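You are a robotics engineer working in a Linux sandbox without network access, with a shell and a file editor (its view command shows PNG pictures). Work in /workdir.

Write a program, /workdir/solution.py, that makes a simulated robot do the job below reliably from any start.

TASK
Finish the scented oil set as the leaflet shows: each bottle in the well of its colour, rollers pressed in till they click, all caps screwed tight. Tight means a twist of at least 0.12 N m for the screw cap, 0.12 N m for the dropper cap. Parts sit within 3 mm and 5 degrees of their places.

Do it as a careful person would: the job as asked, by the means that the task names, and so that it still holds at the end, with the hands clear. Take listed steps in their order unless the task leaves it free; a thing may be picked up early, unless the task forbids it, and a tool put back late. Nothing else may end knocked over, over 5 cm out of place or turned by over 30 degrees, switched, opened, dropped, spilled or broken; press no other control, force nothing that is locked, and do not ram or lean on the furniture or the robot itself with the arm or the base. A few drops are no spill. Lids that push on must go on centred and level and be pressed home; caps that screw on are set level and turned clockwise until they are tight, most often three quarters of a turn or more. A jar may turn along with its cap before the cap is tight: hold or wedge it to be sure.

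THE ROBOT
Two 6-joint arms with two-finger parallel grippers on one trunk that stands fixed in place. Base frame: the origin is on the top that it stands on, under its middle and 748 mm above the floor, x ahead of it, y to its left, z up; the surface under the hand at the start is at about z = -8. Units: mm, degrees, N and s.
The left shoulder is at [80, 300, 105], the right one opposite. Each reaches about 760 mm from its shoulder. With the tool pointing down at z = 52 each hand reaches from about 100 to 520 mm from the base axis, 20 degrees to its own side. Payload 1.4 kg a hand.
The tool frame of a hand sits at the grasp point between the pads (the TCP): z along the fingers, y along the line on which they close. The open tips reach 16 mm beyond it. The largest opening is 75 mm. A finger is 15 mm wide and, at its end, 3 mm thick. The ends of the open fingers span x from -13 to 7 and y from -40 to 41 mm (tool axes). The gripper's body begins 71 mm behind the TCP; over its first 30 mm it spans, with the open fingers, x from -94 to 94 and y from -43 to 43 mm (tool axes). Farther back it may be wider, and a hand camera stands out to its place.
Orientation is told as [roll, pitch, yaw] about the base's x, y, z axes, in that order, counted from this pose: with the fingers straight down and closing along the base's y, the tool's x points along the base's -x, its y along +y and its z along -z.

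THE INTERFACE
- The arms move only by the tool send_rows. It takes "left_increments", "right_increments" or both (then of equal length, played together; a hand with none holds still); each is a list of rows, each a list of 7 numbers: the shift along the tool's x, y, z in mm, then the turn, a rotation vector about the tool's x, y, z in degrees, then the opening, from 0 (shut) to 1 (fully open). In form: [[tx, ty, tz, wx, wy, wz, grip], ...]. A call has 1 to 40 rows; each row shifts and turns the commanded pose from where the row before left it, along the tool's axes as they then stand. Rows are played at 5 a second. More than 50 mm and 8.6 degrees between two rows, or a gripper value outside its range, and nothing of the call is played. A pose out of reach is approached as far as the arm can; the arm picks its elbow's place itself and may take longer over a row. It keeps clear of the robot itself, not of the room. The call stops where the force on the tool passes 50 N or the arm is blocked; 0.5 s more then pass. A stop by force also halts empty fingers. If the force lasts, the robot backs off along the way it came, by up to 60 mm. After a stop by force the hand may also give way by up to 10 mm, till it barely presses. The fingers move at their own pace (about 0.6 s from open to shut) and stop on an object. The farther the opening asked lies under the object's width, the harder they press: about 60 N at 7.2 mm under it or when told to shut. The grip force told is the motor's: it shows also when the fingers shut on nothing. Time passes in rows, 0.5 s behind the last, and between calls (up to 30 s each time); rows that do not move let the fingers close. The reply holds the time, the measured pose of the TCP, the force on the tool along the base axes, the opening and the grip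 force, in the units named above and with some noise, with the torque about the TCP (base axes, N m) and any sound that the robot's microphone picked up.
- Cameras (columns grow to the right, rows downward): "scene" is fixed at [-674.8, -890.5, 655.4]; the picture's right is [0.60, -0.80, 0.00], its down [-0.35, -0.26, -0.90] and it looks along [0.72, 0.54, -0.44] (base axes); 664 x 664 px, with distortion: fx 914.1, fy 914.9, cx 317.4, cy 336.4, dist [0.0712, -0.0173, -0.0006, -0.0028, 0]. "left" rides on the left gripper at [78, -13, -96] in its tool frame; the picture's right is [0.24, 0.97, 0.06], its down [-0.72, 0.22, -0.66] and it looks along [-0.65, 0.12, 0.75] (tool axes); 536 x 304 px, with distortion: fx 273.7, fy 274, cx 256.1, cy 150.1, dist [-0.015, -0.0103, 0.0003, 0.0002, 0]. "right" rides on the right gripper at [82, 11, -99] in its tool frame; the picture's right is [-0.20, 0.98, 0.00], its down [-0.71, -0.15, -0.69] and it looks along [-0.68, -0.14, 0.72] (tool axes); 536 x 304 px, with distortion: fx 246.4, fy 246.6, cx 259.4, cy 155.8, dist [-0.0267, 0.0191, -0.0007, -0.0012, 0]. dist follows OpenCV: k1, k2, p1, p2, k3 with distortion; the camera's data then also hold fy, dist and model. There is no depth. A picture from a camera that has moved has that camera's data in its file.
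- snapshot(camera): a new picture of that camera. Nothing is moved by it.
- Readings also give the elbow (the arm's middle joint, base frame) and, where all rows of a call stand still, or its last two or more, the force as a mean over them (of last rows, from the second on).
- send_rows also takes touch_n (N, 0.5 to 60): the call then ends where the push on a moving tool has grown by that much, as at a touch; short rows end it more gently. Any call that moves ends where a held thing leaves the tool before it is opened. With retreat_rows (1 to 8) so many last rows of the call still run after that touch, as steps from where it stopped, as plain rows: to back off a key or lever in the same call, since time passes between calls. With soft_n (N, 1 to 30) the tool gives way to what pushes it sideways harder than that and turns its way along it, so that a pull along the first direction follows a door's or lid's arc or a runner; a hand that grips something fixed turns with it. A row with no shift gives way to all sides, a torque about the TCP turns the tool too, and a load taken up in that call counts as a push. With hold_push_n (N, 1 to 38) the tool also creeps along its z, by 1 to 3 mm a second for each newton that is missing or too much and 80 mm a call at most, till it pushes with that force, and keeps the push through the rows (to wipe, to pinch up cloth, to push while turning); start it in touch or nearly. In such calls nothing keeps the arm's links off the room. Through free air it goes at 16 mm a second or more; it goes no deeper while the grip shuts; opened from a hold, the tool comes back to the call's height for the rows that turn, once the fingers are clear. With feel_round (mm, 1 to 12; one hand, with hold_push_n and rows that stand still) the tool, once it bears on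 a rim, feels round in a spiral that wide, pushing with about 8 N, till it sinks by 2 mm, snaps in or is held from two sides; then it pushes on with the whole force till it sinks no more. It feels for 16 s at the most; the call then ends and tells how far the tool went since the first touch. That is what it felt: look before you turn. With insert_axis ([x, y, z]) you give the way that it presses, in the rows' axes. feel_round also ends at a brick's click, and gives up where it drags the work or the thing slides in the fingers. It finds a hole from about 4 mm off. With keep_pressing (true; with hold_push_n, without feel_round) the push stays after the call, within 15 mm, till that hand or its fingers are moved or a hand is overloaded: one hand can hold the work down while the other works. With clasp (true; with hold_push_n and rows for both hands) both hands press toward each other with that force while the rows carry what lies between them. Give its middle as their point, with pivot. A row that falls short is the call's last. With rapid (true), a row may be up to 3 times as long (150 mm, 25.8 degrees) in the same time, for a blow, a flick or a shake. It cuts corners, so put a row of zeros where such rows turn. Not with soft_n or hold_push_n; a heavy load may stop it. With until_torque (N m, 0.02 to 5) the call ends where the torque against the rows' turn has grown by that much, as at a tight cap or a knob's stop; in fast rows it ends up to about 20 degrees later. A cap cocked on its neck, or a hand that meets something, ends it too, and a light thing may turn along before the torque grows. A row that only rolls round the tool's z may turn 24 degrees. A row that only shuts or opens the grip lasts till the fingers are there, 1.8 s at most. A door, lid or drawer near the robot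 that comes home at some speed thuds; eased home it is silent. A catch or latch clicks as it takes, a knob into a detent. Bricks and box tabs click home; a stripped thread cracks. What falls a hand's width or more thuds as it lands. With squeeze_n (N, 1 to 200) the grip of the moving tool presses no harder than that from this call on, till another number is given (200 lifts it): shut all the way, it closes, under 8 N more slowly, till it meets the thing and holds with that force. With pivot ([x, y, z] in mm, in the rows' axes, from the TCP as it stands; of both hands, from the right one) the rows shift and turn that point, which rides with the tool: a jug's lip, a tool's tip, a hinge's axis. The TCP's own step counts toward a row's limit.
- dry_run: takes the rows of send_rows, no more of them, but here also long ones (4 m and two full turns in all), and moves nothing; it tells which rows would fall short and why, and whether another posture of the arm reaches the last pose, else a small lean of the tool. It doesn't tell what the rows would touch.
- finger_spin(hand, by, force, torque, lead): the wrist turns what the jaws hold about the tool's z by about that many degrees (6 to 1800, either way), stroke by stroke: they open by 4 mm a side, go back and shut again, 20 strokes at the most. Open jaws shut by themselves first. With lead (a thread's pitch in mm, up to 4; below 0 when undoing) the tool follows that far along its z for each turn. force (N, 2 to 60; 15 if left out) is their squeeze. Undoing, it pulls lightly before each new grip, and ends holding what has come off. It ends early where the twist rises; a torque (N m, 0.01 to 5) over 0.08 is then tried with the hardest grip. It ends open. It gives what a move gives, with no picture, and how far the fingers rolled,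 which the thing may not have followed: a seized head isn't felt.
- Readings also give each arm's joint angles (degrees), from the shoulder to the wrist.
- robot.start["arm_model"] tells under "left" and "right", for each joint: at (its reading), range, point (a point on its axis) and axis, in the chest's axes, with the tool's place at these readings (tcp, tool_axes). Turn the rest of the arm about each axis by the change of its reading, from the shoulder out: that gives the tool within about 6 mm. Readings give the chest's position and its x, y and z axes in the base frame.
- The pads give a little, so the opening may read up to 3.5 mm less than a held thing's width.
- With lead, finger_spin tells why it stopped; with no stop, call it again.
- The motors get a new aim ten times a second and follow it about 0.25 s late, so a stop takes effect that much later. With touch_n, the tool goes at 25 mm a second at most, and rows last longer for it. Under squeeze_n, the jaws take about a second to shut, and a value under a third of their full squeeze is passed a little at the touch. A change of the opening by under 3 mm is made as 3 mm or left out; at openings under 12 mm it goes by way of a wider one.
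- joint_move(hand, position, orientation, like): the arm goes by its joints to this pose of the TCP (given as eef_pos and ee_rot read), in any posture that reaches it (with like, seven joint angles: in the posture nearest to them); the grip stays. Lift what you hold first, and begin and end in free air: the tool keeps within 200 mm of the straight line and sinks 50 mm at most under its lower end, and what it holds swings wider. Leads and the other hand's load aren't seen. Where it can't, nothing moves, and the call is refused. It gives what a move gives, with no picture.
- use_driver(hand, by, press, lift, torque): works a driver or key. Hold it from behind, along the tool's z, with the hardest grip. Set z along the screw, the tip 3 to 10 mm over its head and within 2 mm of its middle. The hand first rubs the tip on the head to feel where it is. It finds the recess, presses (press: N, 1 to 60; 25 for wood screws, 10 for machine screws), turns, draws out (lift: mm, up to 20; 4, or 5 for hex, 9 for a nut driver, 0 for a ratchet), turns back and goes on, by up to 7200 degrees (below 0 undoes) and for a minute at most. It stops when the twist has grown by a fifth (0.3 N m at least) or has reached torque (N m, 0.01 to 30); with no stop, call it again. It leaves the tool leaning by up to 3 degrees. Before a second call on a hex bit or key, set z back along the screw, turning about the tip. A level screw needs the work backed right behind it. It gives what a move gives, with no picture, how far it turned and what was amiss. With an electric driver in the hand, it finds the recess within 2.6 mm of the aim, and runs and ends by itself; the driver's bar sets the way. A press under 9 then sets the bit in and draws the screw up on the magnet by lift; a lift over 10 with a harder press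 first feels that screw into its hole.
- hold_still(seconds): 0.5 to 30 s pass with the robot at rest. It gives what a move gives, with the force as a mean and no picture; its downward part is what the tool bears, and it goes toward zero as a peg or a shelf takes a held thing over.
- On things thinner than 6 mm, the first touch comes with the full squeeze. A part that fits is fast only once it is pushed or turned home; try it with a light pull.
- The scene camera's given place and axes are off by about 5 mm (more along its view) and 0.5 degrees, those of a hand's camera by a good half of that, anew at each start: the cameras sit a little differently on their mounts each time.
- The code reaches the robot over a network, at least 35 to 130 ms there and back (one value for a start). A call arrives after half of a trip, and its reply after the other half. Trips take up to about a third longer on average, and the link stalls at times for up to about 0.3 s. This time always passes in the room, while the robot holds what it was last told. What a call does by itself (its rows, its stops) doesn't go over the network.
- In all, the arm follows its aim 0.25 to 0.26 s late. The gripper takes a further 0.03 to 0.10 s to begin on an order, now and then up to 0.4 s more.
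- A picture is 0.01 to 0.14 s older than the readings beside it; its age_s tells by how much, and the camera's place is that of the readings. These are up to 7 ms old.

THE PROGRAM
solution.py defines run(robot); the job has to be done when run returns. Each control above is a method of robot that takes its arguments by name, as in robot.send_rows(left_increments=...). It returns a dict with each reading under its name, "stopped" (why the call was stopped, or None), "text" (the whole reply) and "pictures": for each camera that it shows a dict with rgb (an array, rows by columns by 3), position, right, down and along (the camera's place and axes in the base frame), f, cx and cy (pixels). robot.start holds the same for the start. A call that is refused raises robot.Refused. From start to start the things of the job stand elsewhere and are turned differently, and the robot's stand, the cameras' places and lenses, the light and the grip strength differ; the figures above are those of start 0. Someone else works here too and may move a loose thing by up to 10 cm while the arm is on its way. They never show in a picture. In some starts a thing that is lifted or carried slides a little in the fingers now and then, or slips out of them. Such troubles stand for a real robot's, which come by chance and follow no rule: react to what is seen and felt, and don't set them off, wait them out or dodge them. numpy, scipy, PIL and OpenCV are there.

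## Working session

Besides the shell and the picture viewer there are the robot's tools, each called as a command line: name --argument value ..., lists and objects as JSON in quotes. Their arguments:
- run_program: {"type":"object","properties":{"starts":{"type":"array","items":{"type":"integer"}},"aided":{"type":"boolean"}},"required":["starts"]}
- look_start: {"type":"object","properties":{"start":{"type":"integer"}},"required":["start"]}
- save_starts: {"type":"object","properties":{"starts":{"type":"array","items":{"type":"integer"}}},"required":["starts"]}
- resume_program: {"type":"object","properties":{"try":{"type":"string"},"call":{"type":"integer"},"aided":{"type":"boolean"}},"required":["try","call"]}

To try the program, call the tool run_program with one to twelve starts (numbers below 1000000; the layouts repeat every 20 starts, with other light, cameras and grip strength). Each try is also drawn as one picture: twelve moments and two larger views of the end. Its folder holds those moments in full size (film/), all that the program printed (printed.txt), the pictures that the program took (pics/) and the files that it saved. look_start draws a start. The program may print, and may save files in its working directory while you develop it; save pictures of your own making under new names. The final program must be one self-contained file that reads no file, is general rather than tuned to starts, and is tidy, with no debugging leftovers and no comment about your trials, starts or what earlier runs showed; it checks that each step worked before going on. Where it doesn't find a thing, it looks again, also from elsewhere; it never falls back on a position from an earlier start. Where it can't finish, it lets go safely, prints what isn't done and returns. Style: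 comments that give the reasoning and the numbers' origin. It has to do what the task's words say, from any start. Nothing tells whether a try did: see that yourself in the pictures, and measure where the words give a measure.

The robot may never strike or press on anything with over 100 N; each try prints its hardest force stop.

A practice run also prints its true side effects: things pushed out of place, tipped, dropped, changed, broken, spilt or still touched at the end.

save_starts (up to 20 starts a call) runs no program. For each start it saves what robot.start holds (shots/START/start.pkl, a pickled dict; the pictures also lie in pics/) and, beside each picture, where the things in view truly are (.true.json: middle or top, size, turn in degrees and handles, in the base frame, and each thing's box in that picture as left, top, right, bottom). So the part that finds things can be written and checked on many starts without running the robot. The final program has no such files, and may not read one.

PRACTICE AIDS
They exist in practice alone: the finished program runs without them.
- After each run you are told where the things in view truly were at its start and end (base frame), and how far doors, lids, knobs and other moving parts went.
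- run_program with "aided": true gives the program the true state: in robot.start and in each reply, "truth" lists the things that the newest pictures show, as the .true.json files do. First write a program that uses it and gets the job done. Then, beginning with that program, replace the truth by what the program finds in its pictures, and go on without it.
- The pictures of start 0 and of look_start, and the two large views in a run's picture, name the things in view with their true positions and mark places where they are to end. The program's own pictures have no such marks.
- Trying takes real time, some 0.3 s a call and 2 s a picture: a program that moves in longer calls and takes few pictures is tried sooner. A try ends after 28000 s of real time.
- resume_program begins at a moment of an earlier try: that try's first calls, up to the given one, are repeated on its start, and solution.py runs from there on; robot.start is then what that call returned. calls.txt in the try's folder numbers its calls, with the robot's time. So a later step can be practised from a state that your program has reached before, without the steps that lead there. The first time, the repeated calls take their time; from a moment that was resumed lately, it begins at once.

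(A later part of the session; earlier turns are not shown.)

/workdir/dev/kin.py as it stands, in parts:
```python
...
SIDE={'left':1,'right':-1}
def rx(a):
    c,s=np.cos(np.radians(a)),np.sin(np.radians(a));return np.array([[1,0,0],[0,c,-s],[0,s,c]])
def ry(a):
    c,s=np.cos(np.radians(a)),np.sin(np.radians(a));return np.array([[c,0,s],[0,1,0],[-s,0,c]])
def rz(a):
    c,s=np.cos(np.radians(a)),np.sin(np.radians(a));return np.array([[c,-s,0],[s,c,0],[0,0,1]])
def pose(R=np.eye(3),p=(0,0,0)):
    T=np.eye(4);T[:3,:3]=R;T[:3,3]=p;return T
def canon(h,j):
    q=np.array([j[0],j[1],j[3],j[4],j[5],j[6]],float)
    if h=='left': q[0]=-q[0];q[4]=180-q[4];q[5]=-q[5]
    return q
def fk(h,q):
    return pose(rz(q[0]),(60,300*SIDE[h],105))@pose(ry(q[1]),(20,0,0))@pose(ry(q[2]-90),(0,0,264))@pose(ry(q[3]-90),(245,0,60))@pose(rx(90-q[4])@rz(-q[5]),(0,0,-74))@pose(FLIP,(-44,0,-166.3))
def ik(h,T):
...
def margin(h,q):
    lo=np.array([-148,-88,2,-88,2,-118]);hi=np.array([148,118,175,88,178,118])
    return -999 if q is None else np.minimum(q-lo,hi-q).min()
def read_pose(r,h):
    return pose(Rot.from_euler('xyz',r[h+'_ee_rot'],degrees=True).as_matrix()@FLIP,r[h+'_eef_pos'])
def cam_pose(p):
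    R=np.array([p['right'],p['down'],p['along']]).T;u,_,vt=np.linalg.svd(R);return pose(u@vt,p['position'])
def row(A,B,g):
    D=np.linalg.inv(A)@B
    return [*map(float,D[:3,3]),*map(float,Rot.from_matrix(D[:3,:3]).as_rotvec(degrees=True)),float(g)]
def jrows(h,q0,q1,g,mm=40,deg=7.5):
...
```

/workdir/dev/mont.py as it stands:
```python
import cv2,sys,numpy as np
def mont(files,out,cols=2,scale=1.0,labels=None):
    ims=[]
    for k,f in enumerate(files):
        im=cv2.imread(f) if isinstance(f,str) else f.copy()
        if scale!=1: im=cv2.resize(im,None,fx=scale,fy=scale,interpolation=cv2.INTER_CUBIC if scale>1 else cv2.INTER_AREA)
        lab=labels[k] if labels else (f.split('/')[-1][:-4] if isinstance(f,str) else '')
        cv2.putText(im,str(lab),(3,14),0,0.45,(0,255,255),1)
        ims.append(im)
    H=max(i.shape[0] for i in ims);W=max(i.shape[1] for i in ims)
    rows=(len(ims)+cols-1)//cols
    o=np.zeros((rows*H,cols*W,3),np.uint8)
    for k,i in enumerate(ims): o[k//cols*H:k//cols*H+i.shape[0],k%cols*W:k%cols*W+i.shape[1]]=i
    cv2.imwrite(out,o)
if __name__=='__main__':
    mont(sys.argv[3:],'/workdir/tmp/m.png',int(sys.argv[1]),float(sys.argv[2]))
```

View /workdir/tmp/m.png

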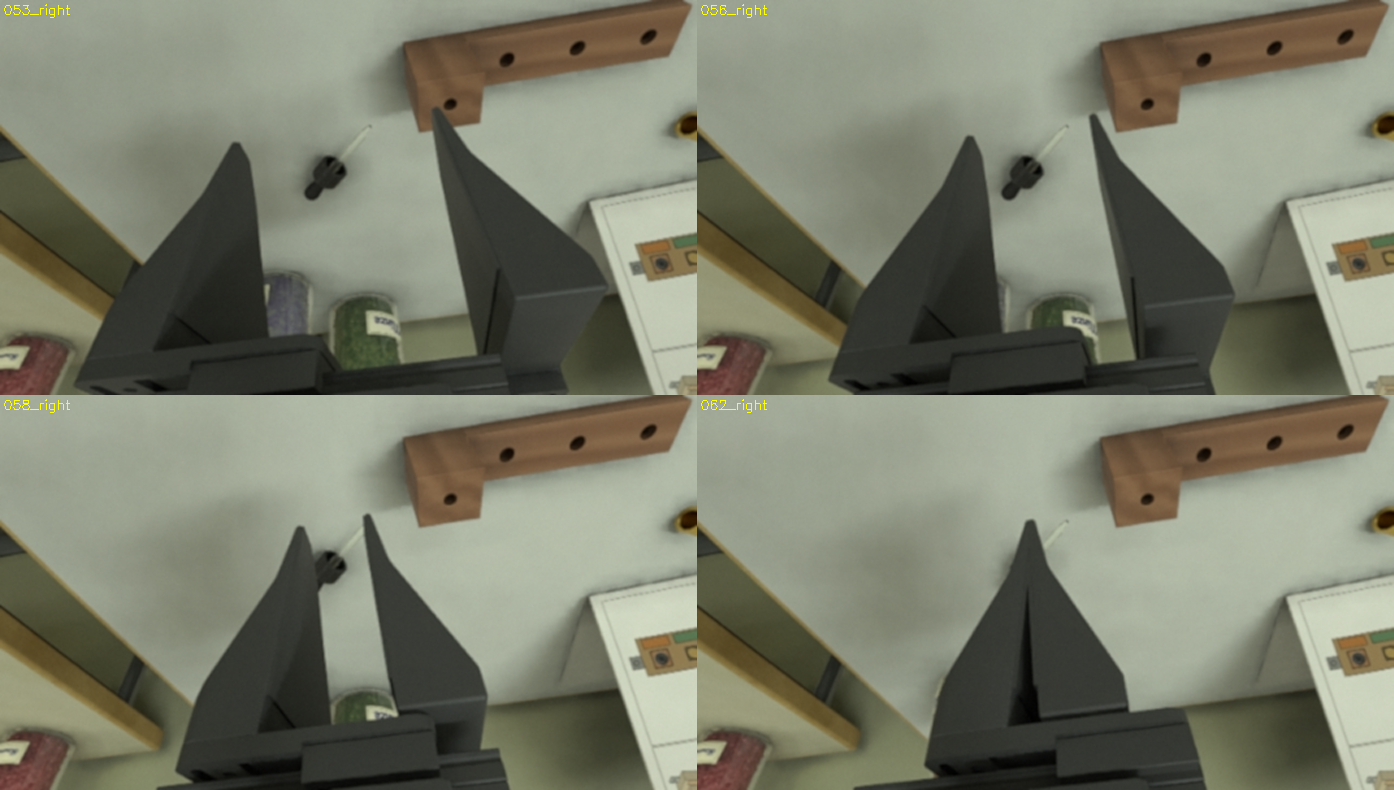

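```bash
cd /workdir; cat > tmp/sv.py <<'E'
import sys;sys.path.insert(0,'dev')
from kin import *
import pickle
np.set_printoptions(precision=0,suppress=True,linewidth=200)
d=pickle.load(open('shots/10/start.pkl','rb'))
h='right'
X=np.linalg.inv(read_pose(d,h))@cam_pose(d['pictures'][h])
def look(c,t,roll):
    z=np.array(t,float)-c;z/=np.linalg.norm(z);x=np.cross([1,0,0.01],z);x/=np.linalg.norm(x)
    return pose(np.array([x,np.cross(z,x),z]).T@rz(roll),c)
for c,t in [((300,-300,300),(300,-300,0)),((300,-300,380),(330,-300,0)),((300,-300,450),(350,-300,0)),((250,-50,330),(270,-50,0)),((250,-50,420),(270,-50,0)),((150,-100,330),(150,-80,0)),((200,-500,330),(200,-500,0))]:
    print(c,t)
    for roll in range(0,360,20):
        T=look(np.array(c,float),t,roll)@np.linalg.inv(X);q=ik(h,T)
        if margin(h,q)>0: print('  ',roll,q,T[:3,3],'%.0f'%margin(h,q))
E
python3 tmp/sv.py
```

```text
(300, -300, 300) (300, -300, 0)
   120 [-35. -10. 122.  77.  45.  70.] [ 293. -285.  170.] 11
   140 [-34. -28. 134.  62.  45.  99.] [ 298. -284.  170.] 19
   240 [ 35. -14. 125.  70. 136. -95.] [ 316. -301.  170.] 18
   260 [ 33.   2. 112.  84. 133. -71.] [ 315. -307.  170.] 4
(300, -300, 380) (330, -300, 0)
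   140 [-34. -27. 118.  73.  43. 101.] [ 309. -284.  250.] 15
   240 [ 35. -14. 108.  83. 138. -96.] [ 326. -301.  251.] 5
(300, -300, 450) (350, -300, 0)
   140 [-33. -22.  99.  84.  42. 102.] [ 313. -284.  320.] 4
(250, -50, 330) (270, -50, 0)
   60 [26.  6. 98. 80. 46. 72.] [242. -49. 199.] 8
   80 [ 27. -10. 115.  59.  47. 101.] [243. -43. 199.] 17
   200 [ 78.   7. 100.  76. 139. -91.] [271. -41. 201.] 12
(250, -50, 420) (270, -50, 0)
   80 [ 27.  -7.  92.  80.  47. 101.] [241. -43. 289.] 8
(150, -100, 330) (150, -80, 0)
   60 [ 27. -18. 123.  81.  42.  73.] [134. -91. 200.] 7
   80 [ 29. -37. 134.  66.  43. 106.] [135. -85. 200.] 12
   160 [ 105.  -30.  129.   67.  136. -111.] [154. -76. 201.] 7
   180 [104. -13. 117.  82. 136. -83.] [159. -79. 201.] 6
(200, -500, 330) (200, -500, 0)
   180 [-90. -14. 118.  80.  44.  77.] [ 209. -487.  200.] 8
   200 [-87. -32. 130.  64.  47. 109.] [ 213. -491.  200.] 9
   300 [-21. -10. 115.  80. 135. -89.] [ 207. -515.  200.] 8
```

```bash
cd /workdir; cat > dev/ex.py <<'E'
import sys;sys.path.insert(0,'/workdir/dev')
from kin import *
import pickle,time
np.set_printoptions(precision=1,suppress=True,linewidth=200)
class Ex:
    def __init__(s,robot):
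        s.r=robot;s.last=robot.start;s.log=[];s.g={'left':1,'right':1}
        s.cmd={h:read_pose(s.last,h) for h in SIDE}
        s.X={h:np.linalg.inv(read_pose(s.last,h))@cam_pose(s.last['pictures'][h]) for h in SIDE}
        s.truth=robot.start.get('truth')
    def send(s,h,rows,**k):
        for i in range(0,len(rows),40):
            s.last=s.r.send_rows(**{h+'_increments':rows[i:i+40]},**k)
            if s.last['stopped']: print('STOP',s.last['stopped']);break
        return s.last
    def jgo(s,h,q):
        s.send(h,jrows(h,ik(h,s.cmd[h]),np.array(q,float),s.g[h]));s.cmd[h]=fk(h,q)
    def lgo(s,h,T,mm=25,**k):
        A=s.cmd[h];D=np.linalg.inv(A)@T;w=Rot.from_matrix(D[:3,:3]).as_rotvec()
        n=int(max(np.linalg.norm(D[:3,3])/mm,np.degrees(np.linalg.norm(w))/7))+1
        Ts=[A@pose(Rot.from_rotvec(w*k/n).as_matrix(),D[:3,3]*k/n) for k in range(n+1)]
        s.cmd[h]=T
        return s.send(h,[row(a,b,s.g[h]) for a,b in zip(Ts,Ts[1:])],**k)
    def grip(s,h,g,**k):
        s.g[h]=g;return s.send(h,[[0,0,0,0,0,0,g]],**k)
    def snap(s,h,tag=''):
        r=s.r.snapshot(camera=h);p=r['pictures'][h];s.truth=r.get('truth')
        s.log.append(dict(h=h,tag=tag,pic=p,truth=s.truth,read={k:v for k,v in s.last.items() if k not in('pictures','truth')},cmd=dict(s.cmd)))
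        return p
    def save(s): pickle.dump(s.log,open('log.pkl','wb'))
    def things(s,n): return [t for t in s.truth if n in t['name']]
def look(c,t,roll):
    z=np.array(t,float)-c;z/=np.linalg.norm(z);x=np.cross([1,0,0.01],z);x/=np.linalg.norm(x)
    return pose(np.array([x,np.cross(z,x),z]).T@rz(roll),c)
SP=np.array([[0,38,5,12],[0,-38,5,12],[-20,55,-50,35],[-20,-55,-50,35],[-44,0,-86,55],[-44,0,-166,75],[80,0,-97,40]])
def clear(h,q,leaf,zmin):
    T=fk(h,q);P=SP[:,:3]@T[:3,:3].T+T[:3,3];r=SP[:,3]
    if (P[:,2]-r).min()<zmin: return False
    n=rz(leaf['yaw']+90)[:,0];d=(P-leaf['centre'])@n+100
    if ((d*0.85-P[:,2]*0.52+r+25>0)&(P[:,2]-r<300)).any(): return False
    if (np.hypot(P[:,0],P[:,1])-r<70).any(): return False
    if (P[:,0]+r>560).any(): return False
    return True
E
cat > solution.py <<'E'
import sys;sys.path.insert(0,'/workdir/dev')
from ex import *
def run(robot):
    e=Ex(robot);rng=np.random.default_rng(0)
    leaf=e.things('leaflet')[0];tr=e.truth
    mid=np.array(leaf['centre'])-330*rz(leaf['yaw']+90)[:,0];mid[2]=10
    for h in SIDE:
        for g in (1,0.5,0.25,0): e.grip(h,g);e.snap(h,'grip')
        e.jgo(h,[40*SIDE[h],-25,110,70,90,0])
    e.snap('scene')
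    for h in SIDE:
        sg=-SIDE[h]
        for q1 in (-90,-60,-30,0,25,45):
            e.jgo(h,[sg*q1,-20,108,76,90-sg*45,sg*100]);e.snap(h,'sweep')
        qs=[]
        while len(qs)<36:
            t=mid+rng.normal(size=3)*[50,60,0]+[30,0,0]
            az=rng.uniform(0,360);el=rng.uniform(35,90);d=rng.uniform(230,400)
            c=t+d*rz(az)@ry(-el)[:,0]
            q=ik(h,look(c,t,rng.uniform(0,360))@pose(rx(-12))@np.linalg.inv(e.X[h]))
            if margin(h,q)>4 and q[1]>-45 and -60<q[0]*sg<95 and clear(h,q,leaf,95): qs.append(q)
        while qs:
            q0=ik(h,e.cmd[h]);k=np.argmin([np.abs(q-q0).max() for q in qs]);q=qs.pop(k)
            if not all(clear(h,q0+(q-q0)*u,leaf,85) for u in np.linspace(0,1,12)[1:]): print('skip');continue
            e.jgo(h,q);e.snap(h,'rand')
            print(h,q,canon(h,e.last[h+'_joint angles'])-q)
        q=ik(h,e.cmd[h]);e.jgo(h,[q[0],-25,110,70,90,0])
        e.jgo(h,[40*SIDE[h],-25,110,70,90,0])
    e.save()
E
```

```text
(no output)
```

run_program --starts '[10,9,3]' --aided true

```text
start 10: the program ran to its end; ended at 161 s after 191 calls; force stops 0; side effects: none; picture: runs/004_start10/film.png
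truly, at the start (base frame, mm): lavender oil bottle middle [255.0, 235.0, 27.0], turned 10.0 degrees; rose oil bottle middle [319.0, 339.0, 27.0], turned 52.0 degrees; mint oil bottle middle [399.0, 252.0, 27.0], turned 139.0 degrees; marigold oil bottle middle [455.0, 400.0, 28.0], turned -13.0 degrees; roller insert middle [247.0, -318.0, 1.0], turned 64.0 degrees; screw cap middle [282.0, -129.0, 5.0], turned -19.0 degrees; roller insert middle [273.0, -78.0, 1.0], turned -137.0 degrees; screw cap middle [206.0, 87.0, 5.0], turned -159.0 degrees; roller insert middle [224.0, -81.0, 1.0], turned 156.0 degrees; screw cap middle [453.0, -19.0, 5.0], turned -117.0 degrees; dropper cap middle [427.0, -319.0, 6.0], turned -45.0 degrees; leaflet middle [618.0, 139.0, 131.0], turned -86.0 degrees; lavender jar middle [618.0, -433.0, 57.0], turned -55.0 degrees; mint jar middle [703.0, -341.0, 68.0], turned -145.0 degrees; camomile jar middle [672.0, 576.0, 68.0], turned -111.0 degrees
truly, at the end (base frame, mm): lavender oil bottle middle [255.0, 235.0, 27.0], turned 10.0 degrees; rose oil bottle middle [319.0, 339.0, 27.0], turned 52.0 degrees; mint oil bottle middle [399.0, 252.0, 27.0], turned 139.0 degrees; marigold oil bottle middle [455.0, 400.0, 28.0], turned -13.0 degrees; roller insert middle [247.0, -318.0, 1.0], turned 64.0 degrees; screw cap middle [282.0, -129.0, 5.0], turned -19.0 degrees; roller insert middle [273.0, -78.0, 1.0], turned -137.0 degrees; screw cap middle [206.0, 87.0, 5.0], turned -159.0 degrees; roller insert middle [224.0, -81.0, 1.0], turned 156.0 degrees; screw cap middle [453.0, -19.0, 5.0], turned -117.0 degrees; dropper cap middle [427.0, -319.0, 6.0], turned -45.0 degrees; lavender jar middle [618.0, -433.0, 57.0], turned -55.0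 degrees
 -0.3  0.2 -0.6  0.2]
right [ 38.2  17.1  90.   57.1  63.4 109.8] [ 0.6  0.9 -1.1  0.5 -0.3  0. ]
right [ 38.8  26.6  78.9  49.2  51.8 110.8] [ 0.3 -0.2  0.   0.4  0.9  0.2]
right [ 45.2  23.2  68.3  63.9  61.6 111.6] [-0.1  1.2  0.4 -0.6 -0.5 -0.3]
right [ 43.9  25.   74.4  63.8  76.2 112.8] [-0.  -0.3 -1.4  0.2 -0.7 -0.5]
right [ 41.6  11.1 100.2  42.4  50.4  96.7] [ 0.1  1.  -0.8  0.6  0.4  0.3]
right [ 40.5  10.7 104.1  42.6  61.4  86.8] [ 0.2  0.9 -0.3  0.  -0.5  0.4]
right [ 52.1   3.3 109.3  40.   51.1  75.5] [-0.1  0.5 -1.2  1.4  0.8  0.8]
right [50.3 19.3 87.8 56.3 58.3 78.7] [ 0.2 -0.9  0.6  0.1 -0.6 -0.5]
right [39.3 30.9 79.3 70.6 56.1 82. ] [ 0.3 -0.9  1.2 -0.6  0.6 -0.4]
right [54.3 47.2 43.8 79.1 72.6 73.7] [-0.1 -1.5  1.7 -0.8 -0.3  0.5]
right [35.7 22.5 78.2 71.9 44.2 35.7] [ 0.4  0.8 -0.5 -0.1  0.6  0.6]
right [42.4 25.5 69.6 73.6 60.8 29.9] [-0.3 -0.5  0.4 -0.  -0.5  0.3]
right [37.3 17.9 82.7 76.5 61.9 11.8] [-0.   0.5 -0.7  0.1 -0.5  0.3]
right [ 30.8   8.3 100.8  67.7  63.5  29.7] [ 0.5  0.6 -0.6  0.3 -0.2 -0.2]
right [14.5 18.4 95.5 77.  37.9 37.7] [ 0.3 -0.7  0.4 -0.2  1.  -0.3]
right [ 16.    9.8 114.2  64.3  21.2  35.9] [-0.5  1.1 -1.2  1.3  0.9 -0.1]
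right [18.2 17.1 96.  78.4 30.7 16. ] [-0.3 -0.7  0.8 -0.3 -0.5  0.3]
right [ 16.6 -10.7 106.2  72.9  45.6  59.7] [ 0.4  0.2 -0.5  0.1 -0.4  0.2]
right [63.  27.9 60.8 75.  96.4 -9.3] [-0.1 -0.6  0.6 -0.2 -0.4  0.6]
right [ 48.7  34.6  51.5  80.   73.2 -10.6] [ 0.2 -0.4  0.3 -0.2  0.7  0.2]
right [ 49.3   6.8  94.6  64.2  84.2 -26.3] [-0.1  0.7 -0.2 -0.  -0.2  0.5]
right [ 57.   -6.8 110.   49.7  98.1 -57. ] [-0.2  0.8 -0.7  0.6 -0.3  0.7]
right [ 56.9 -17.1 116.9  47.2 104.6 -62.8] [ 0.1  0.8 -1.   0.7 -0.7  0.6]
right [ 71.1  -2.9  95.5  63.9 113.1 -66.9] [-0.6 -0.9  1.2 -0.5 -0.5 -0.1]
right [ 57.5   3.4  85.   62.4 106.8 -96.1] [ 0.6 -1.   1.4  0.1  0.5  0.7]
right [  58.2   19.7   81.    54.3   97.9 -110. ] [ 0.1 -1.1  1.2  0.5  0.4  0.5]
right [ 40.2  10.   92.   67.5  73.6 -81.1] [ 0.1  0.7  0.2 -1.1  0.4 -0.2]
right [ 29.1 -12.7 109.2  54.4  83.6 -92.6] [-0.1  0.6 -0.9  0.9 -0.6  0.2]
right [ 75.6  33.2  61.5  71.8 120.3 -79.8] [-0.1 -0.6  0.5  0.  -0.6 -0.1]
right [  73.3   42.    51.1   80.4  114.8 -101. ] [ 0.3 -0.2 -0.4  0.2  0.3  0.4]
right [  61.8   50.5   46.3   79.2  124.6 -106.3] [-0.  -1.5  0.6 -0.3 -0.8 -0.1]
right [  79.4   21.8   85.    56.2  130.7 -113.5] [-0.3  1.   0.  -0.1 -0.7  0.6]
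right [ 83.5  27.7  87.   54.8 145.2 -84.9] [-0.2 -0.7 -0.2 -0.1 -0.6 -0.7]

start 9: the program ran to its end; ended at 171 s after 189 calls; force stops 0; side effects: none; picture: runs/004_start9/film.png
truly, at the start (base frame, mm): lavender oil bottle middle [489.0, 178.0, 35.0], turned -43.0 degrees; rose oil bottle middle [351.0, 298.0, 35.0], turned -166.0 degrees; mint oil bottle middle [474.0, 133.0, 35.0], turned 86.0 degrees; marigold oil bottle middle [621.0, 331.0, 38.0], turned -131.0 degrees; roller insert middle [358.0, -88.0, 8.0], turned -31.0 degrees; screw cap middle [397.0, 3.0, 12.0], turned -20.0 degrees; roller insert middle [182.0, 20.0, 8.0], turned -58.0 degrees; screw cap middle [255.0, 102.0, 12.0], turned -122.0 degrees; roller insert middle [400.0, 82.0, 8.0], turned -58.0 degrees; screw cap middle [123.0, -75.0, 12.0], turned -4.0 degrees; dropper cap middle [387.0, -293.0, 13.0], turned -128.0 degrees; mint jar middle [604.0, -403.0, 76.0], turned -153.0 degrees; lavender jar middle [620.0, -561.0, 67.0], turned -138.0 degrees; leaflet middle [655.0, -22.0, 141.0], turned -95.0 degrees
truly, at the end (base frame, mm): lavender oil bottle middle [489.0, 178.0, 35.0], turned -43.0 degrees; rose oil bottle middle [351.0, 298.0, 35.0], turned -166.0 degrees; mint oil bottle middle [474.0, 133.0, 35.0], turned 86.0 degrees; marigold oil bottle middle [621.0, 331.0, 38.0], turned -131.0 degrees; roller insert middle [358.0, -88.0, 8.0], turned -31.0 degrees; screw cap middle [397.0, 3.0, 12.0], turned -20.0 degrees; roller insert middle [182.0, 20.0, 8.0], turned -58.0 degrees; screw cap middle [255.0, 102.0, 12.0], turned -122.0 degrees; roller insert middle [400.0, 82.0, 8.0], turned -58.0 degrees; screw cap middle [123.0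, -75.0, 12.0], turned -4.0 degrees; dropper cap middle [387.0, -293.0, 13.0], turned -128.0 degrees; mint jar middle [604.0, -403.0, 76.0], turned -153.0 degrees; lavender jar middle [620.0, -561.0, 67.0], turned -138.0 degrees
6 99.7] [ 0.3 -0.9  0.5  0.9  0.7 -0.3]
right [11.4 25.  94.  54.7 37.  84.3] [ 0.3 -0.6 -0.7  0.3  0.9  0.1]
right [23.  10.8 94.6 62.  48.2 66.3] [-0.5  0.6 -0.4 -0.3 -0.4  0.4]
right [ 22.2   8.6 101.   55.5  59.4  59.7] [-0.   0.9 -1.1  1.  -0.4  0.4]
right [ 32.4  -3.2 109.3  58.9  47.3  45.4] [-0.3  0.3 -0.4 -0.4  0.8  0.5]
right [ 12.8 -11.4 128.8  50.5  45.2  55.3] [ 0.6  0.3 -0.6  0.4  0.7 -0. ]
right [ 17.8  -5.8 119.7  45.1  64.5  87.2] [-0.4 -0.2  0.1  1.  -0.6 -0.4]
right [ 13.5 -15.9 114.2  64.1  50.8  90.4] [ 0.3  0.4  0.5 -0.7  0.8 -0.2]
right [  0.7 -40.4 146.3  35.7  42.8 109.2] [ 0.3  0.5 -1.   1.2  0.5 -1. ]
right [  1.4  -9.1 138.9  29.2  26.6 112. ] [-0.3 -0.9  1.   0.3  0.6 -0.2]
right [20.5 18.5 83.9 70.3 64.1 82.2] [-0.4 -0.9  1.  -0.6 -0.6  0.4]
right [25.5 23.8 75.6 77.7 61.1 81.3] [-0.3 -1.1  0.9 -0.5  0.6  0.6]
right [27.4 13.8 74.4 82.8 51.3 80.4] [-0.3  0.8  0.2 -0.1  0.7  0. ]
right [27.4 18.8 82.3 70.7 61.3 93.3] [-0.1 -0.5 -1.   0.8 -0.2 -0.3]
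right [50.4 -5.2 99.4 51.6 86.4 96.7] [-0.3  0.7 -1.2  0.8 -0.1 -0.3]
right [ 66.1  18.   79.   76.7 114.5  97.6] [-0.6 -0.9  1.1 -1.1 -0.4 -0.7]
right [42.9 32.9 63.7 74.3 74.3 54.5] [ 0.2 -1.   1.3  0.2  0.4  0.2]
right [49.8 35.3 52.8 80.9 83.5 39.5] [-0.3 -1.   1.6 -1.  -0.3  0.4]
right [44.5 24.3 71.3 80.3 77.9 10.9] [ 0.5  0.7 -0.4  0.   0.7  0.7]
right [21.4 39.3 60.6 78.9 53.5 34.5] [ 0.  -0.7  0.3  0.4  0.6 -0.6]
right [ -9.3  -3.4 103.1  81.5  44.1  21.7] [ 0.7  0.4 -0.8 -0.3  1.   0.5]
right [ 51.2   5.2  89.5  64.5  90.7 -29. ] [-0.3 -0.3  0.4  0.5 -0.1  0.5]
right [ 46.5  14.7  77.6  83.   93.  -50.8] [ 0.1 -0.5  0.5 -0.4 -0.4  0.1]
right [ 56.   23.8  80.4  61.6 109.4 -69. ] [-0.5 -0.4 -0.6  0.6 -0.6  0.4]
right [ 37.    5.4  80.3  77.6  92.6 -79.8] [ 0.2  0.7 -0.1 -0.3  0.4  0.1]
right [ 41.    9.8  78.5  76.6  89.8 -96.5] [-0.3 -0.6  0.3  0.7  0.4  0.7]
right [  64.1    5.1   97.7   58.8  112.9 -100.1] [-0.4  0.8 -0.7  0.6 -0.5  0.5]
right [ 73.5  10.8  97.   69.5 137.  -92.4] [-0.3 -0.6  0.1 -0.3 -0.5 -0.3]
right [  84.4   36.6   73.3   73.4  150.9 -103.3] [-0.4 -1.3  2.  -1.1 -0.5  0.3]
right [  66.7   31.5   58.4   81.7  127.7 -102.3] [ 0.   0.4  0.7 -0.6  0.8 -0.4]
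right [ 29.2  -6.5 106.   66.5  76.  -53.8] [ 0.3  0.4 -0.5  0.6  0.5 -0.5]
right [ 31.  -23.5 122.1  53.7  81.7 -88.2] [-0.2  0.4 -0.5  0.4 -0.1  0.7]
right [ 24.6 -33.2 126.5  52.1  81.8 -97.8] [ 0.5  0.5 -0.7  0.5  0.1  0.5]
right [ 49.1 -25.8 112.6  64.   98.9 -95.6] [-0.5 -0.6  0.4  0.  -0.5 -0.5]

start 3: the program ran to its end; ended at 174 s after 189 calls; force stops 0; side effects: none; picture: runs/004_start3/film.png
truly, at the start (base frame, mm): lavender oil bottle middle [404.0, 75.0, 30.0], turned -34.0 degrees; rose oil bottle middle [507.0, 371.0, 30.0], turned -45.0 degrees; mint oil bottle middle [284.0, 151.0, 30.0], turned -83.0 degrees; marigold oil bottle middle [195.0, 109.0, 32.0], turned -91.0 degrees; roller insert middle [431.0, -180.0, 4.0], turned 157.0 degrees; screw cap middle [422.0, -70.0, 8.0], turned -55.0 degrees; roller insert middle [513.0, 9.0, 4.0], turned 23.0 degrees; screw cap middle [233.0, -187.0, 8.0], turned -13.0 degrees; roller insert middle [252.0, 108.0, 4.0], turned -117.0 degrees; screw cap middle [231.0, 46.0, 8.0], turned 73.0 degrees; dropper cap middle [337.0, -124.0, 9.0], turned 139.0 degrees; mint jar middle [686.0, -288.0, 68.0], turned -154.0 degrees; lavender jar middle [642.0, -456.0, 60.0], turned -39.0 degrees; leaflet middle [649.0, 26.0, 128.0], turned -89.0 degrees
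truly, at the end (base frame, mm): lavender oil bottle middle [404.0, 75.0, 30.0], turned -34.0 degrees; rose oil bottle middle [507.0, 371.0, 30.0], turned -45.0 degrees; mint oil bottle middle [284.0, 151.0, 30.0], turned -83.0 degrees; marigold oil bottle middle [195.0, 109.0, 32.0], turned -91.0 degrees; roller insert middle [431.0, -180.0, 4.0], turned 157.0 degrees; screw cap middle [422.0, -70.0, 8.0], turned -55.0 degrees; roller insert middle [513.0, 9.0, 4.0], turned 23.0 degrees; screw cap middle [233.0, -187.0, 8.0], turned -13.0 degrees; roller insert middle [252.0, 108.0, 4.0], turned -117.0 degrees; screw cap middle [231.0, 46.0, 8.0], turned 73.0 degrees; dropper cap middle [337.0, -124.0, 9.0], turned 139.0 degrees; lavender jar middle [642.0, -456.0, 60.0], turned -39.0 degrees
] [-0.5  0.4 -0.4 -0.2  0.4  0.6]
right [ 15.4 -15.4 133.2  44.5  45.3  66.6] [ 0.4  0.2 -0.5  0.6  0.5 -0.2]
right [ 21.   -9.2 123.5  41.   66.4  97. ] [-0.5 -0.5  0.4  0.4 -0.7 -0.9]
right [ 17.4 -20.3 118.   59.1  53.  102.2] [ 0.2  0.6  0.4 -0.4  0.5 -0.6]
right [ 27.3  10.6 103.6  52.3  58.8 107.4] [-0.3 -0.8  0.5  0.5 -0.4 -0.1]
right [ 24.2  16.2  97.1  44.2  49.6 110. ] [ 0.4 -1.   0.5  0.7  1.  -0.3]
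right [ 13.4  20.5 100.6  46.2  37.9  96. ] [ 0.3 -0.8 -0.4 -0.4  0.6  0.5]
right [ 29.8  15.5  86.6  66.   62.6 102.7] [-0.2  0.4  0.8 -0.4 -0.3 -0.2]
right [22.7 14.9 88.7 65.5 64.9 91.2] [ 0.5  0.7 -0.6  0.3 -0.1  0.9]
right [27.6 20.3 80.4 72.7 61.7 90.4] [-0.2 -0.6  0.6 -0.2  0.7  0.7]
right [29.7 10.1 79.3 76.9 52.2 90.6] [-0.2  0.6  0.3  0.   0.5  0.2]
right [44.2 30.9 67.2 70.2 73.8 62. ] [-0.3 -0.9  0.6  0.3 -0.5  0.4]
right [22.4 36.  66.8 72.9 52.2 42.8] [-0.  -0.8  0.5  0.   0.7  0.3]
right [45.3 24.4 71.3 78.8 75.9 17.5] [-0.5  0.6 -0.5 -0.1 -0.6  0.3]
right [21.1 12.6 85.8 82.6 58.7 -7. ] [ 0.3  0.5 -0.5 -0.2  0.7  0.2]
right [20.2 19.9 77.6 83.5 42.5 16.1] [ 0.3 -0.5  0.2  0.2  0.8 -0.7]
right [ -8.1  -7.3 107.8  77.3  42.3  30.5] [ 0.3  0.7 -0.9  0.8  0.6 -0.6]
right [-2.4 22.4 73.6 76.7 42.5 90.7] [-0.4 -0.8  0.4  0.3  0.2 -0.8]
right [ 53.6  -6.5 101.6  48.3  89.3 104.8] [-0.4  0.6 -0.7  0.9 -0.5 -0.4]
right [ 68.4  17.7  79.4  75.4 115.8 104.7] [-0.4 -0.8  0.5 -0.1 -0.5 -0.3]
right [53.9 43.6 45.  83.8 91.8 70.9] [ 0.3 -1.5  1.3 -0.4  0.2  0.5]
right [ 52.2   7.5  86.2  66.   88.7 -22.6] [ 0.2  0.7 -0.8  0.7  0.3  0.6]
right [ 31.1  -4.6 103.8  67.8  74.6 -46.7] [ 0.5  0.3 -0.4 -0.4  0.4  0.7]
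right [ 39.4   8.9  75.1  81.5  92.1 -71.9] [-0.2 -0.8  1.  -0.6 -0.3  0.6]
right [ 43.6  13.7  72.5  80.9  89.9 -88.4] [-0.3 -0.6  0.5  0.5  0.2  0.6]
right [ 66.5   9.9  91.   64.2 113.2 -91.1] [-0.3  1.  -1.2  1.  -0.5  0.5]
right [  63.7   19.2   82.4   72.6  110.2 -112.3] [ 0.4 -0.5  0.4  0.   0.4  0.7]
right [  61.4   20.9   60.9   82.   118.6 -111.6] [ 0.1 -0.7  0.7 -0.4 -0.6 -0.1]
right [ 75.5  16.8  89.1  76.7 136.3 -81.6] [-0.4  0.3 -0.7  0.6 -0.8 -0.9]
right [ 57.4  28.2  72.7  67.3 108.2 -61.4] [ 0.2 -0.8  0.7  0.6  0.4 -0.5]
right [  19.9    6.2   94.2   80.    67.3 -106.6] [ 0.2  0.5 -0.2 -0.6  0.4  0.6]
right [ 34.9 -20.9 119.   55.9  82.6 -79.5] [-0.5  0.3 -0.5  0.5 -0.4 -0.6]
right [ 29.8 -30.9 123.6  54.5  84.3 -88.2] [ 0.3  0.5 -0.7  0.6 -0.1  0.6]
right [ 53.5 -21.8 108.5  67.  100.4 -85.8] [-0.4 -0.6  0.9 -0.8 -0.6 -0.3]
```

```bash
cd /workdir; cat > tmp/v.py <<'E'
import sys;sys.path.insert(0,'dev')
from mont import *
import pickle
L=pickle.load(open('runs/004_start9/log.pkl','rb'))
idx=[i for i,l in enumerate(L) if l['tag']=='sweep']
mont([L[i]['pic']['rgb'][:,:,::-1] for i in idx],'tmp/m.png',3,1,idx)
E
python3 tmp/v.py
```

```text
(no output)
```

View /workdir/tmp/m.png

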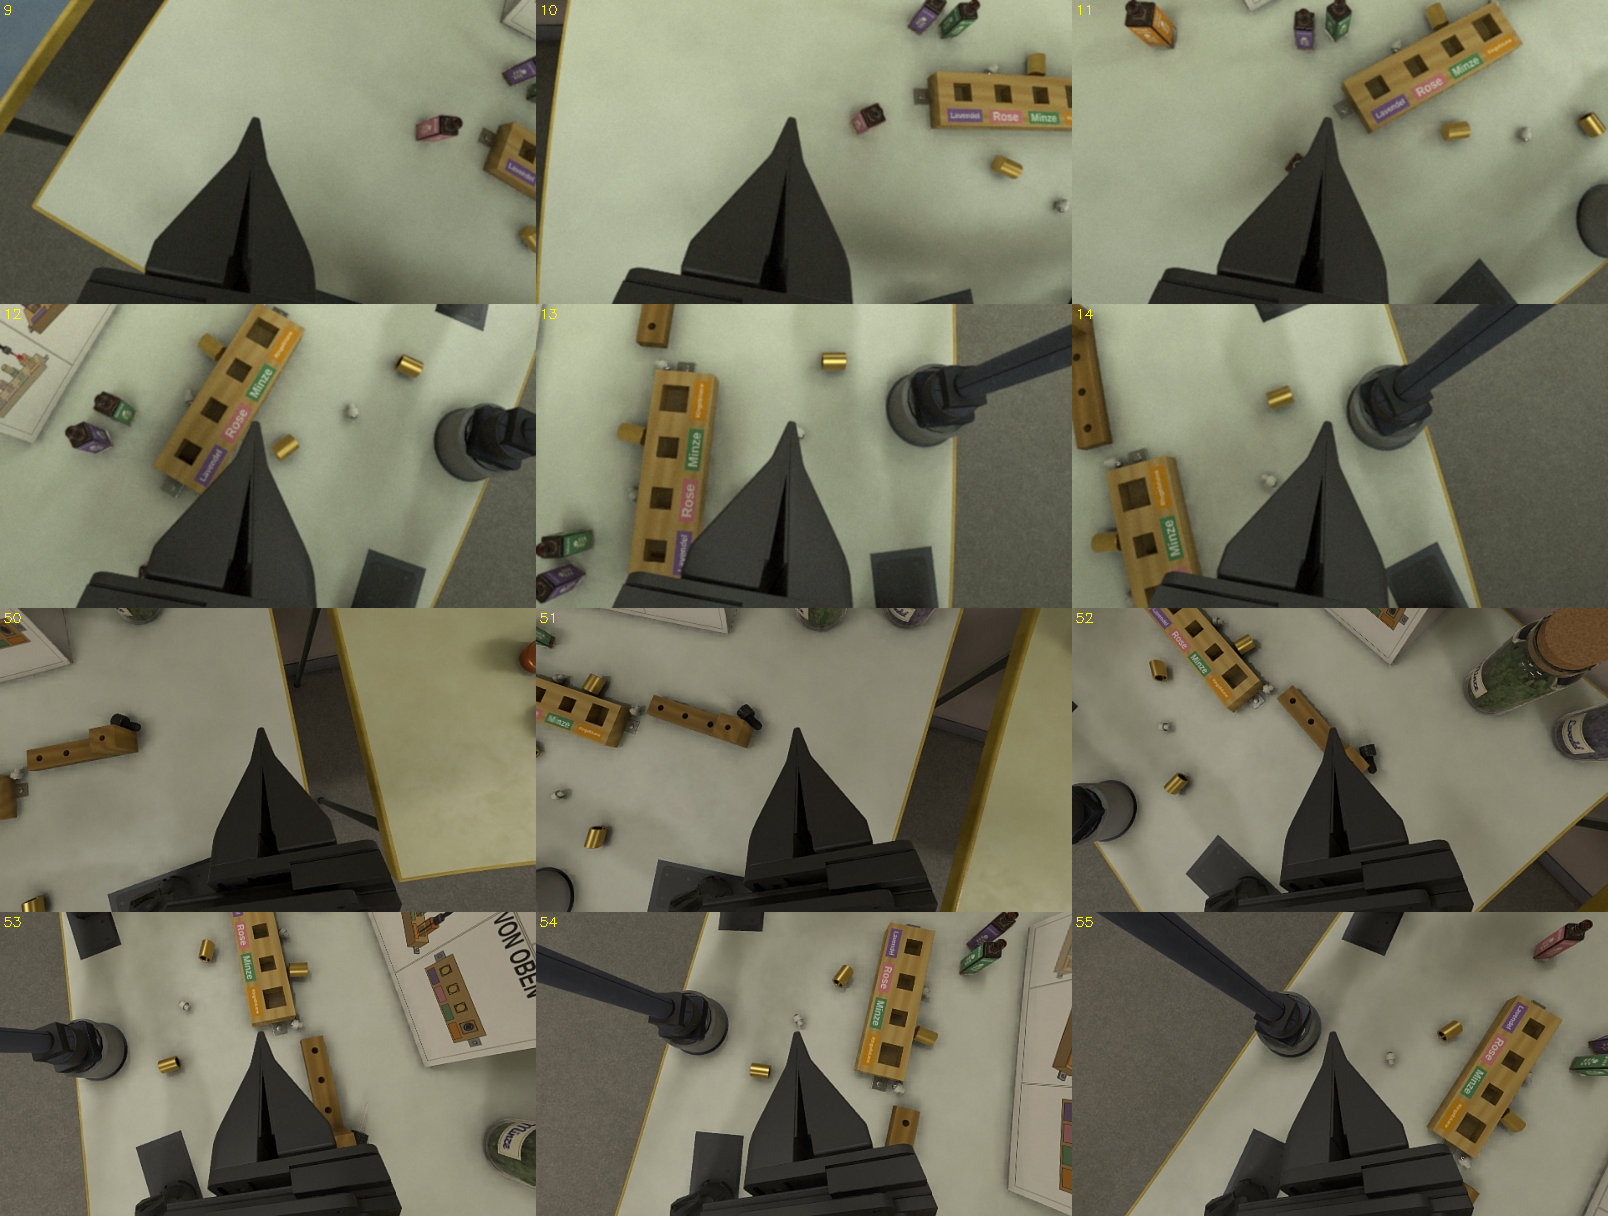

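```bash
cd /workdir; cat > dev/sfm.py <<'E'
import sys;sys.path.insert(0,'/workdir/dev')
from kin import *
import pickle,cv2,os
import scipy.sparse as sp
from scipy.sparse.linalg import spsolve
np.set_printoptions(precision=2,suppress=True,linewidth=200)
def K(p): return np.array([[p['f'],0,p['cx']],[0,p['fy'],p['cy']],[0,0,1]])
def undist(p,uv): return cv2.undistortPoints(np.asarray(uv,float).reshape(-1,1,2),K(p),np.array(p['dist'])).reshape(-1,2)
def tracks(run):
    if os.path.exists(run+'/tr.pkl'): return pickle.load(open(run+'/tr.pkl','rb'))
    L=[l for l in pickle.load(open(run+'/log.pkl','rb')) if l['tag'] in('sweep','rand')]
    mask={}
    for h in SIDE:
        g=np.percentile([l['pic']['rgb'].mean(2) for l in L if l['h']==h],60,axis=0)
        mask[h]=cv2.erode((g>85).astype(np.uint8),np.ones((13,13)))
    sift=cv2.SIFT_create(contrastThreshold=0.02);F=[]
    for l in L:
        g=cv2.cvtColor(l['pic']['rgb'],cv2.COLOR_RGB2GRAY)
        k,d=sift.detectAndCompute(g,mask[l['h']]);uv=np.array([a.pt for a in k])-0.25
        d=np.sqrt(d/d.sum(1,keepdims=True));F.append((undist(l['pic'],uv),d))
    par={}
    def find(a):
        while par.setdefault(a,a)!=a: par[a]=par[par[a]];a=par[a]
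        return a
    for i in range(len(L)):
        for j in range(i):
            D=2-2*F[i][1]@F[j][1].T;b=D.argmin(1);s=np.partition(D,1,axis=1)
            ok=(s[:,0]<0.6*s[:,1])&(D.argmin(0)[b]==np.arange(len(b)));a=np.nonzero(ok)[0];b=b[ok]
            if len(a)<14: continue
            E,m=cv2.findEssentialMat(F[i][0][a],F[j][0][b],np.eye(3),cv2.USAC_DEFAULT,0.99,1/250)
            if E is None or m.sum()<13: continue
            Ti,Tj=cam_pose(L[i]['pic']),cam_pose(L[j]['pic'])
            for x,y in zip(a[m[:,0]>0],b[m[:,0]>0]):
                u=Ti[:3,:3]@[*F[i][0][x],1];v=Tj[:3,:3]@[*F[j][0][y],1];n=np.cross(u,v)
                if abs(n@(Ti[:3,3]-Tj[:3,3]))/np.linalg.norm(n)<35: par[find((i,x))]=find((j,y))
    G={}
    for a in list(par): G.setdefault(find(a),[]).append(a)
    tr=[[(i,F[i][0][x]) for i,x in g] for g in G.values() if len(g)>=4 and len({i for i,_ in g})>=0.9*len(g)]
    meta=[dict(h=l['h'],C=cam_pose(l['pic']),T=read_pose(l['read'],l['h']),q=canon(l['h'],l['read'][l['h']+'_joint angles']),cmd=l['cmd'][l['h']],f=l['pic']['f']) for l in L]
    pickle.dump((meta,tr),open(run+'/tr.pkl','wb'));return meta,tr
def skew(v):
    z=np.zeros(len(v));return np.stack([z,-v[:,2],v[:,1],v[:,2],z,-v[:,0],-v[:,1],v[:,0],z],1).reshape(-1,3,3)
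def ba(meta,tr):
    C0=np.array([m['C'] for m in meta]);C=C0.copy();P=[];ci=[];pi=[];xy=[]
    for t in tr:
        A=np.zeros((3,3));b=np.zeros(3)
        for i,x in t:
            u=C[i,:3,:3]@[*x,1];u/=np.linalg.norm(u);M=np.eye(3)-np.outer(u,u);A+=M;b+=M@C[i,:3,3]
        if np.linalg.eigvalsh(A)[0]/len(t)<0.02: continue
        p=np.linalg.solve(A,b)
        if p[2]<-60 or min((C[i,:3,2]@(p-C[i,:3,3])) for i,_ in t)<80: continue
        for i,x in t: ci.append(i);pi.append(len(P));xy.append(x)
        P.append(p)
    P=np.array(P);ci=np.array(ci);pi=np.array(pi);xy=np.array(xy);n=len(C)
    for it in range(40):
        R=C[ci,:3,:3];d=P[pi]-C[ci,:3,3];c=np.einsum('nji,nj->ni',R,d);r=(c[:,:2]/c[:,2:]-xy)*250
        Jc=np.zeros((len(c),2,3));Jc[:,0,0]=Jc[:,1,1]=250/c[:,2];Jc[:,:,2]=-250*c[:,:2]/c[:,2:]**2
        Jp=Jc@R.transpose(0,2,1);J=np.concatenate([-Jp,Jp@skew(d),Jp],2)
        e=np.linalg.norm(r,axis=1);sc=max(0.6,10*0.75**it);w=1/np.sqrt(1+(e/sc)**2)/0.4
        cols=np.concatenate([ci[:,None]*6+np.arange(6),6*n+pi[:,None]*3+np.arange(3)],1)
        A=sp.csr_matrix(((J*w[:,None,None]).ravel(),(np.repeat(np.arange(2*len(c)),9),np.repeat(cols,2,0).ravel())),shape=(2*len(c),6*n+3*len(P)))
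        pw=np.r_[np.tile([1/15]*3+[1/0.1]*3,n),np.full(3*len(P),1e-2)]**2
        pr=np.r_[np.c_[C[:,:3,3]-C0[:,:3,3],Rot.from_matrix(C[:,:3,:3]@C0[:,:3,:3].transpose(0,2,1)).as_rotvec()].ravel(),np.zeros(3*len(P))]
        H=(A.T@A+sp.diags(pw)).tocsc()
        dx=-spsolve(H,A.T@(r*w[:,None]).ravel()+pw*pr)
        dc=dx[:6*n].reshape(-1,6);C[:,:3,3]+=dc[:,:3];C[:,:3,:3]=Rot.from_rotvec(dc[:,3:]).as_matrix()@C[:,:3,:3];P+=dx[6*n:].reshape(-1,3)
    info=np.array([(A.T@A).tocsc()[6*i:6*i+6,6*i:6*i+6].toarray() for i in range(n)])
    print(len(P),'pts',len(e),'obs median',np.median(e),'inl',np.mean(e<1))
    return C,P,info,np.bincount(ci[e<1],minlength=n)
if __name__=='__main__':
    for run in sys.argv[1:]:
        meta,tr=tracks(run);C,P,info,cnt=ba(meta,tr);pickle.dump((meta,C,P,info,cnt),open(run+'/ba.pkl','wb'));print(cnt)
E
time python3 dev/sfm.py runs/004_start{3,9,10}
```

```text
929 pts 8357 obs median 0.408516001869847 inl 0.7240636592078497
[ 14  37  53  72  49  28 153  58  50 160 162 130  91  45  98  20 106 116 149  87 126 137  90 152 147  99  84  95 138  98  40 114  65  40  75 146 163 120  92  54  92   0  21  26  45  61  46  68  61
  58  46  35  39  15  55  67  33  40  36  61  76  62  57  52  71  65  48  98  69  67  83  86  91  56  41  34  29  55  59  18  55  81  40]
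846 pts 7579 obs median 0.35359809316608903 inl 0.7594669481461934
[  8  29  43  59  40  20 127  48  44 115 156 105  66 142  34 135 115  95  55 121 105  93 102 122 114 103 148 113 150 125  89  46  51  49  49  75  48  94  81  69  87   1  14  34  78  43  27  76  32
  63  75  75  63  49  67  38  47  68  33  85  54  76  68  77  63  77  56  31  59  80  67  66  51  75  49  44  57  28  25  51  49  58  57]
748 pts 6805 obs median 0.3303346665181318 inl 0.7801616458486407
[  2  12  54  73  37  16  61  80  94  92  58  67  96 112  47  75  65  62  63  63  39  44  67  54  95  81  41  22  36  55  41  48  44  25  23  40  70  37  31  39  74  52   0   3  10  30  55  45 104
  75  40  51 103 103 116  94 100  76  95  32 108 108  88  75 108  96 150 118 127 107  85  77  70  95  65  50  22  21 111  48  43   7  49  62]
real	1m58.558s
user	2m37.026s
sys	0m4.588s
```

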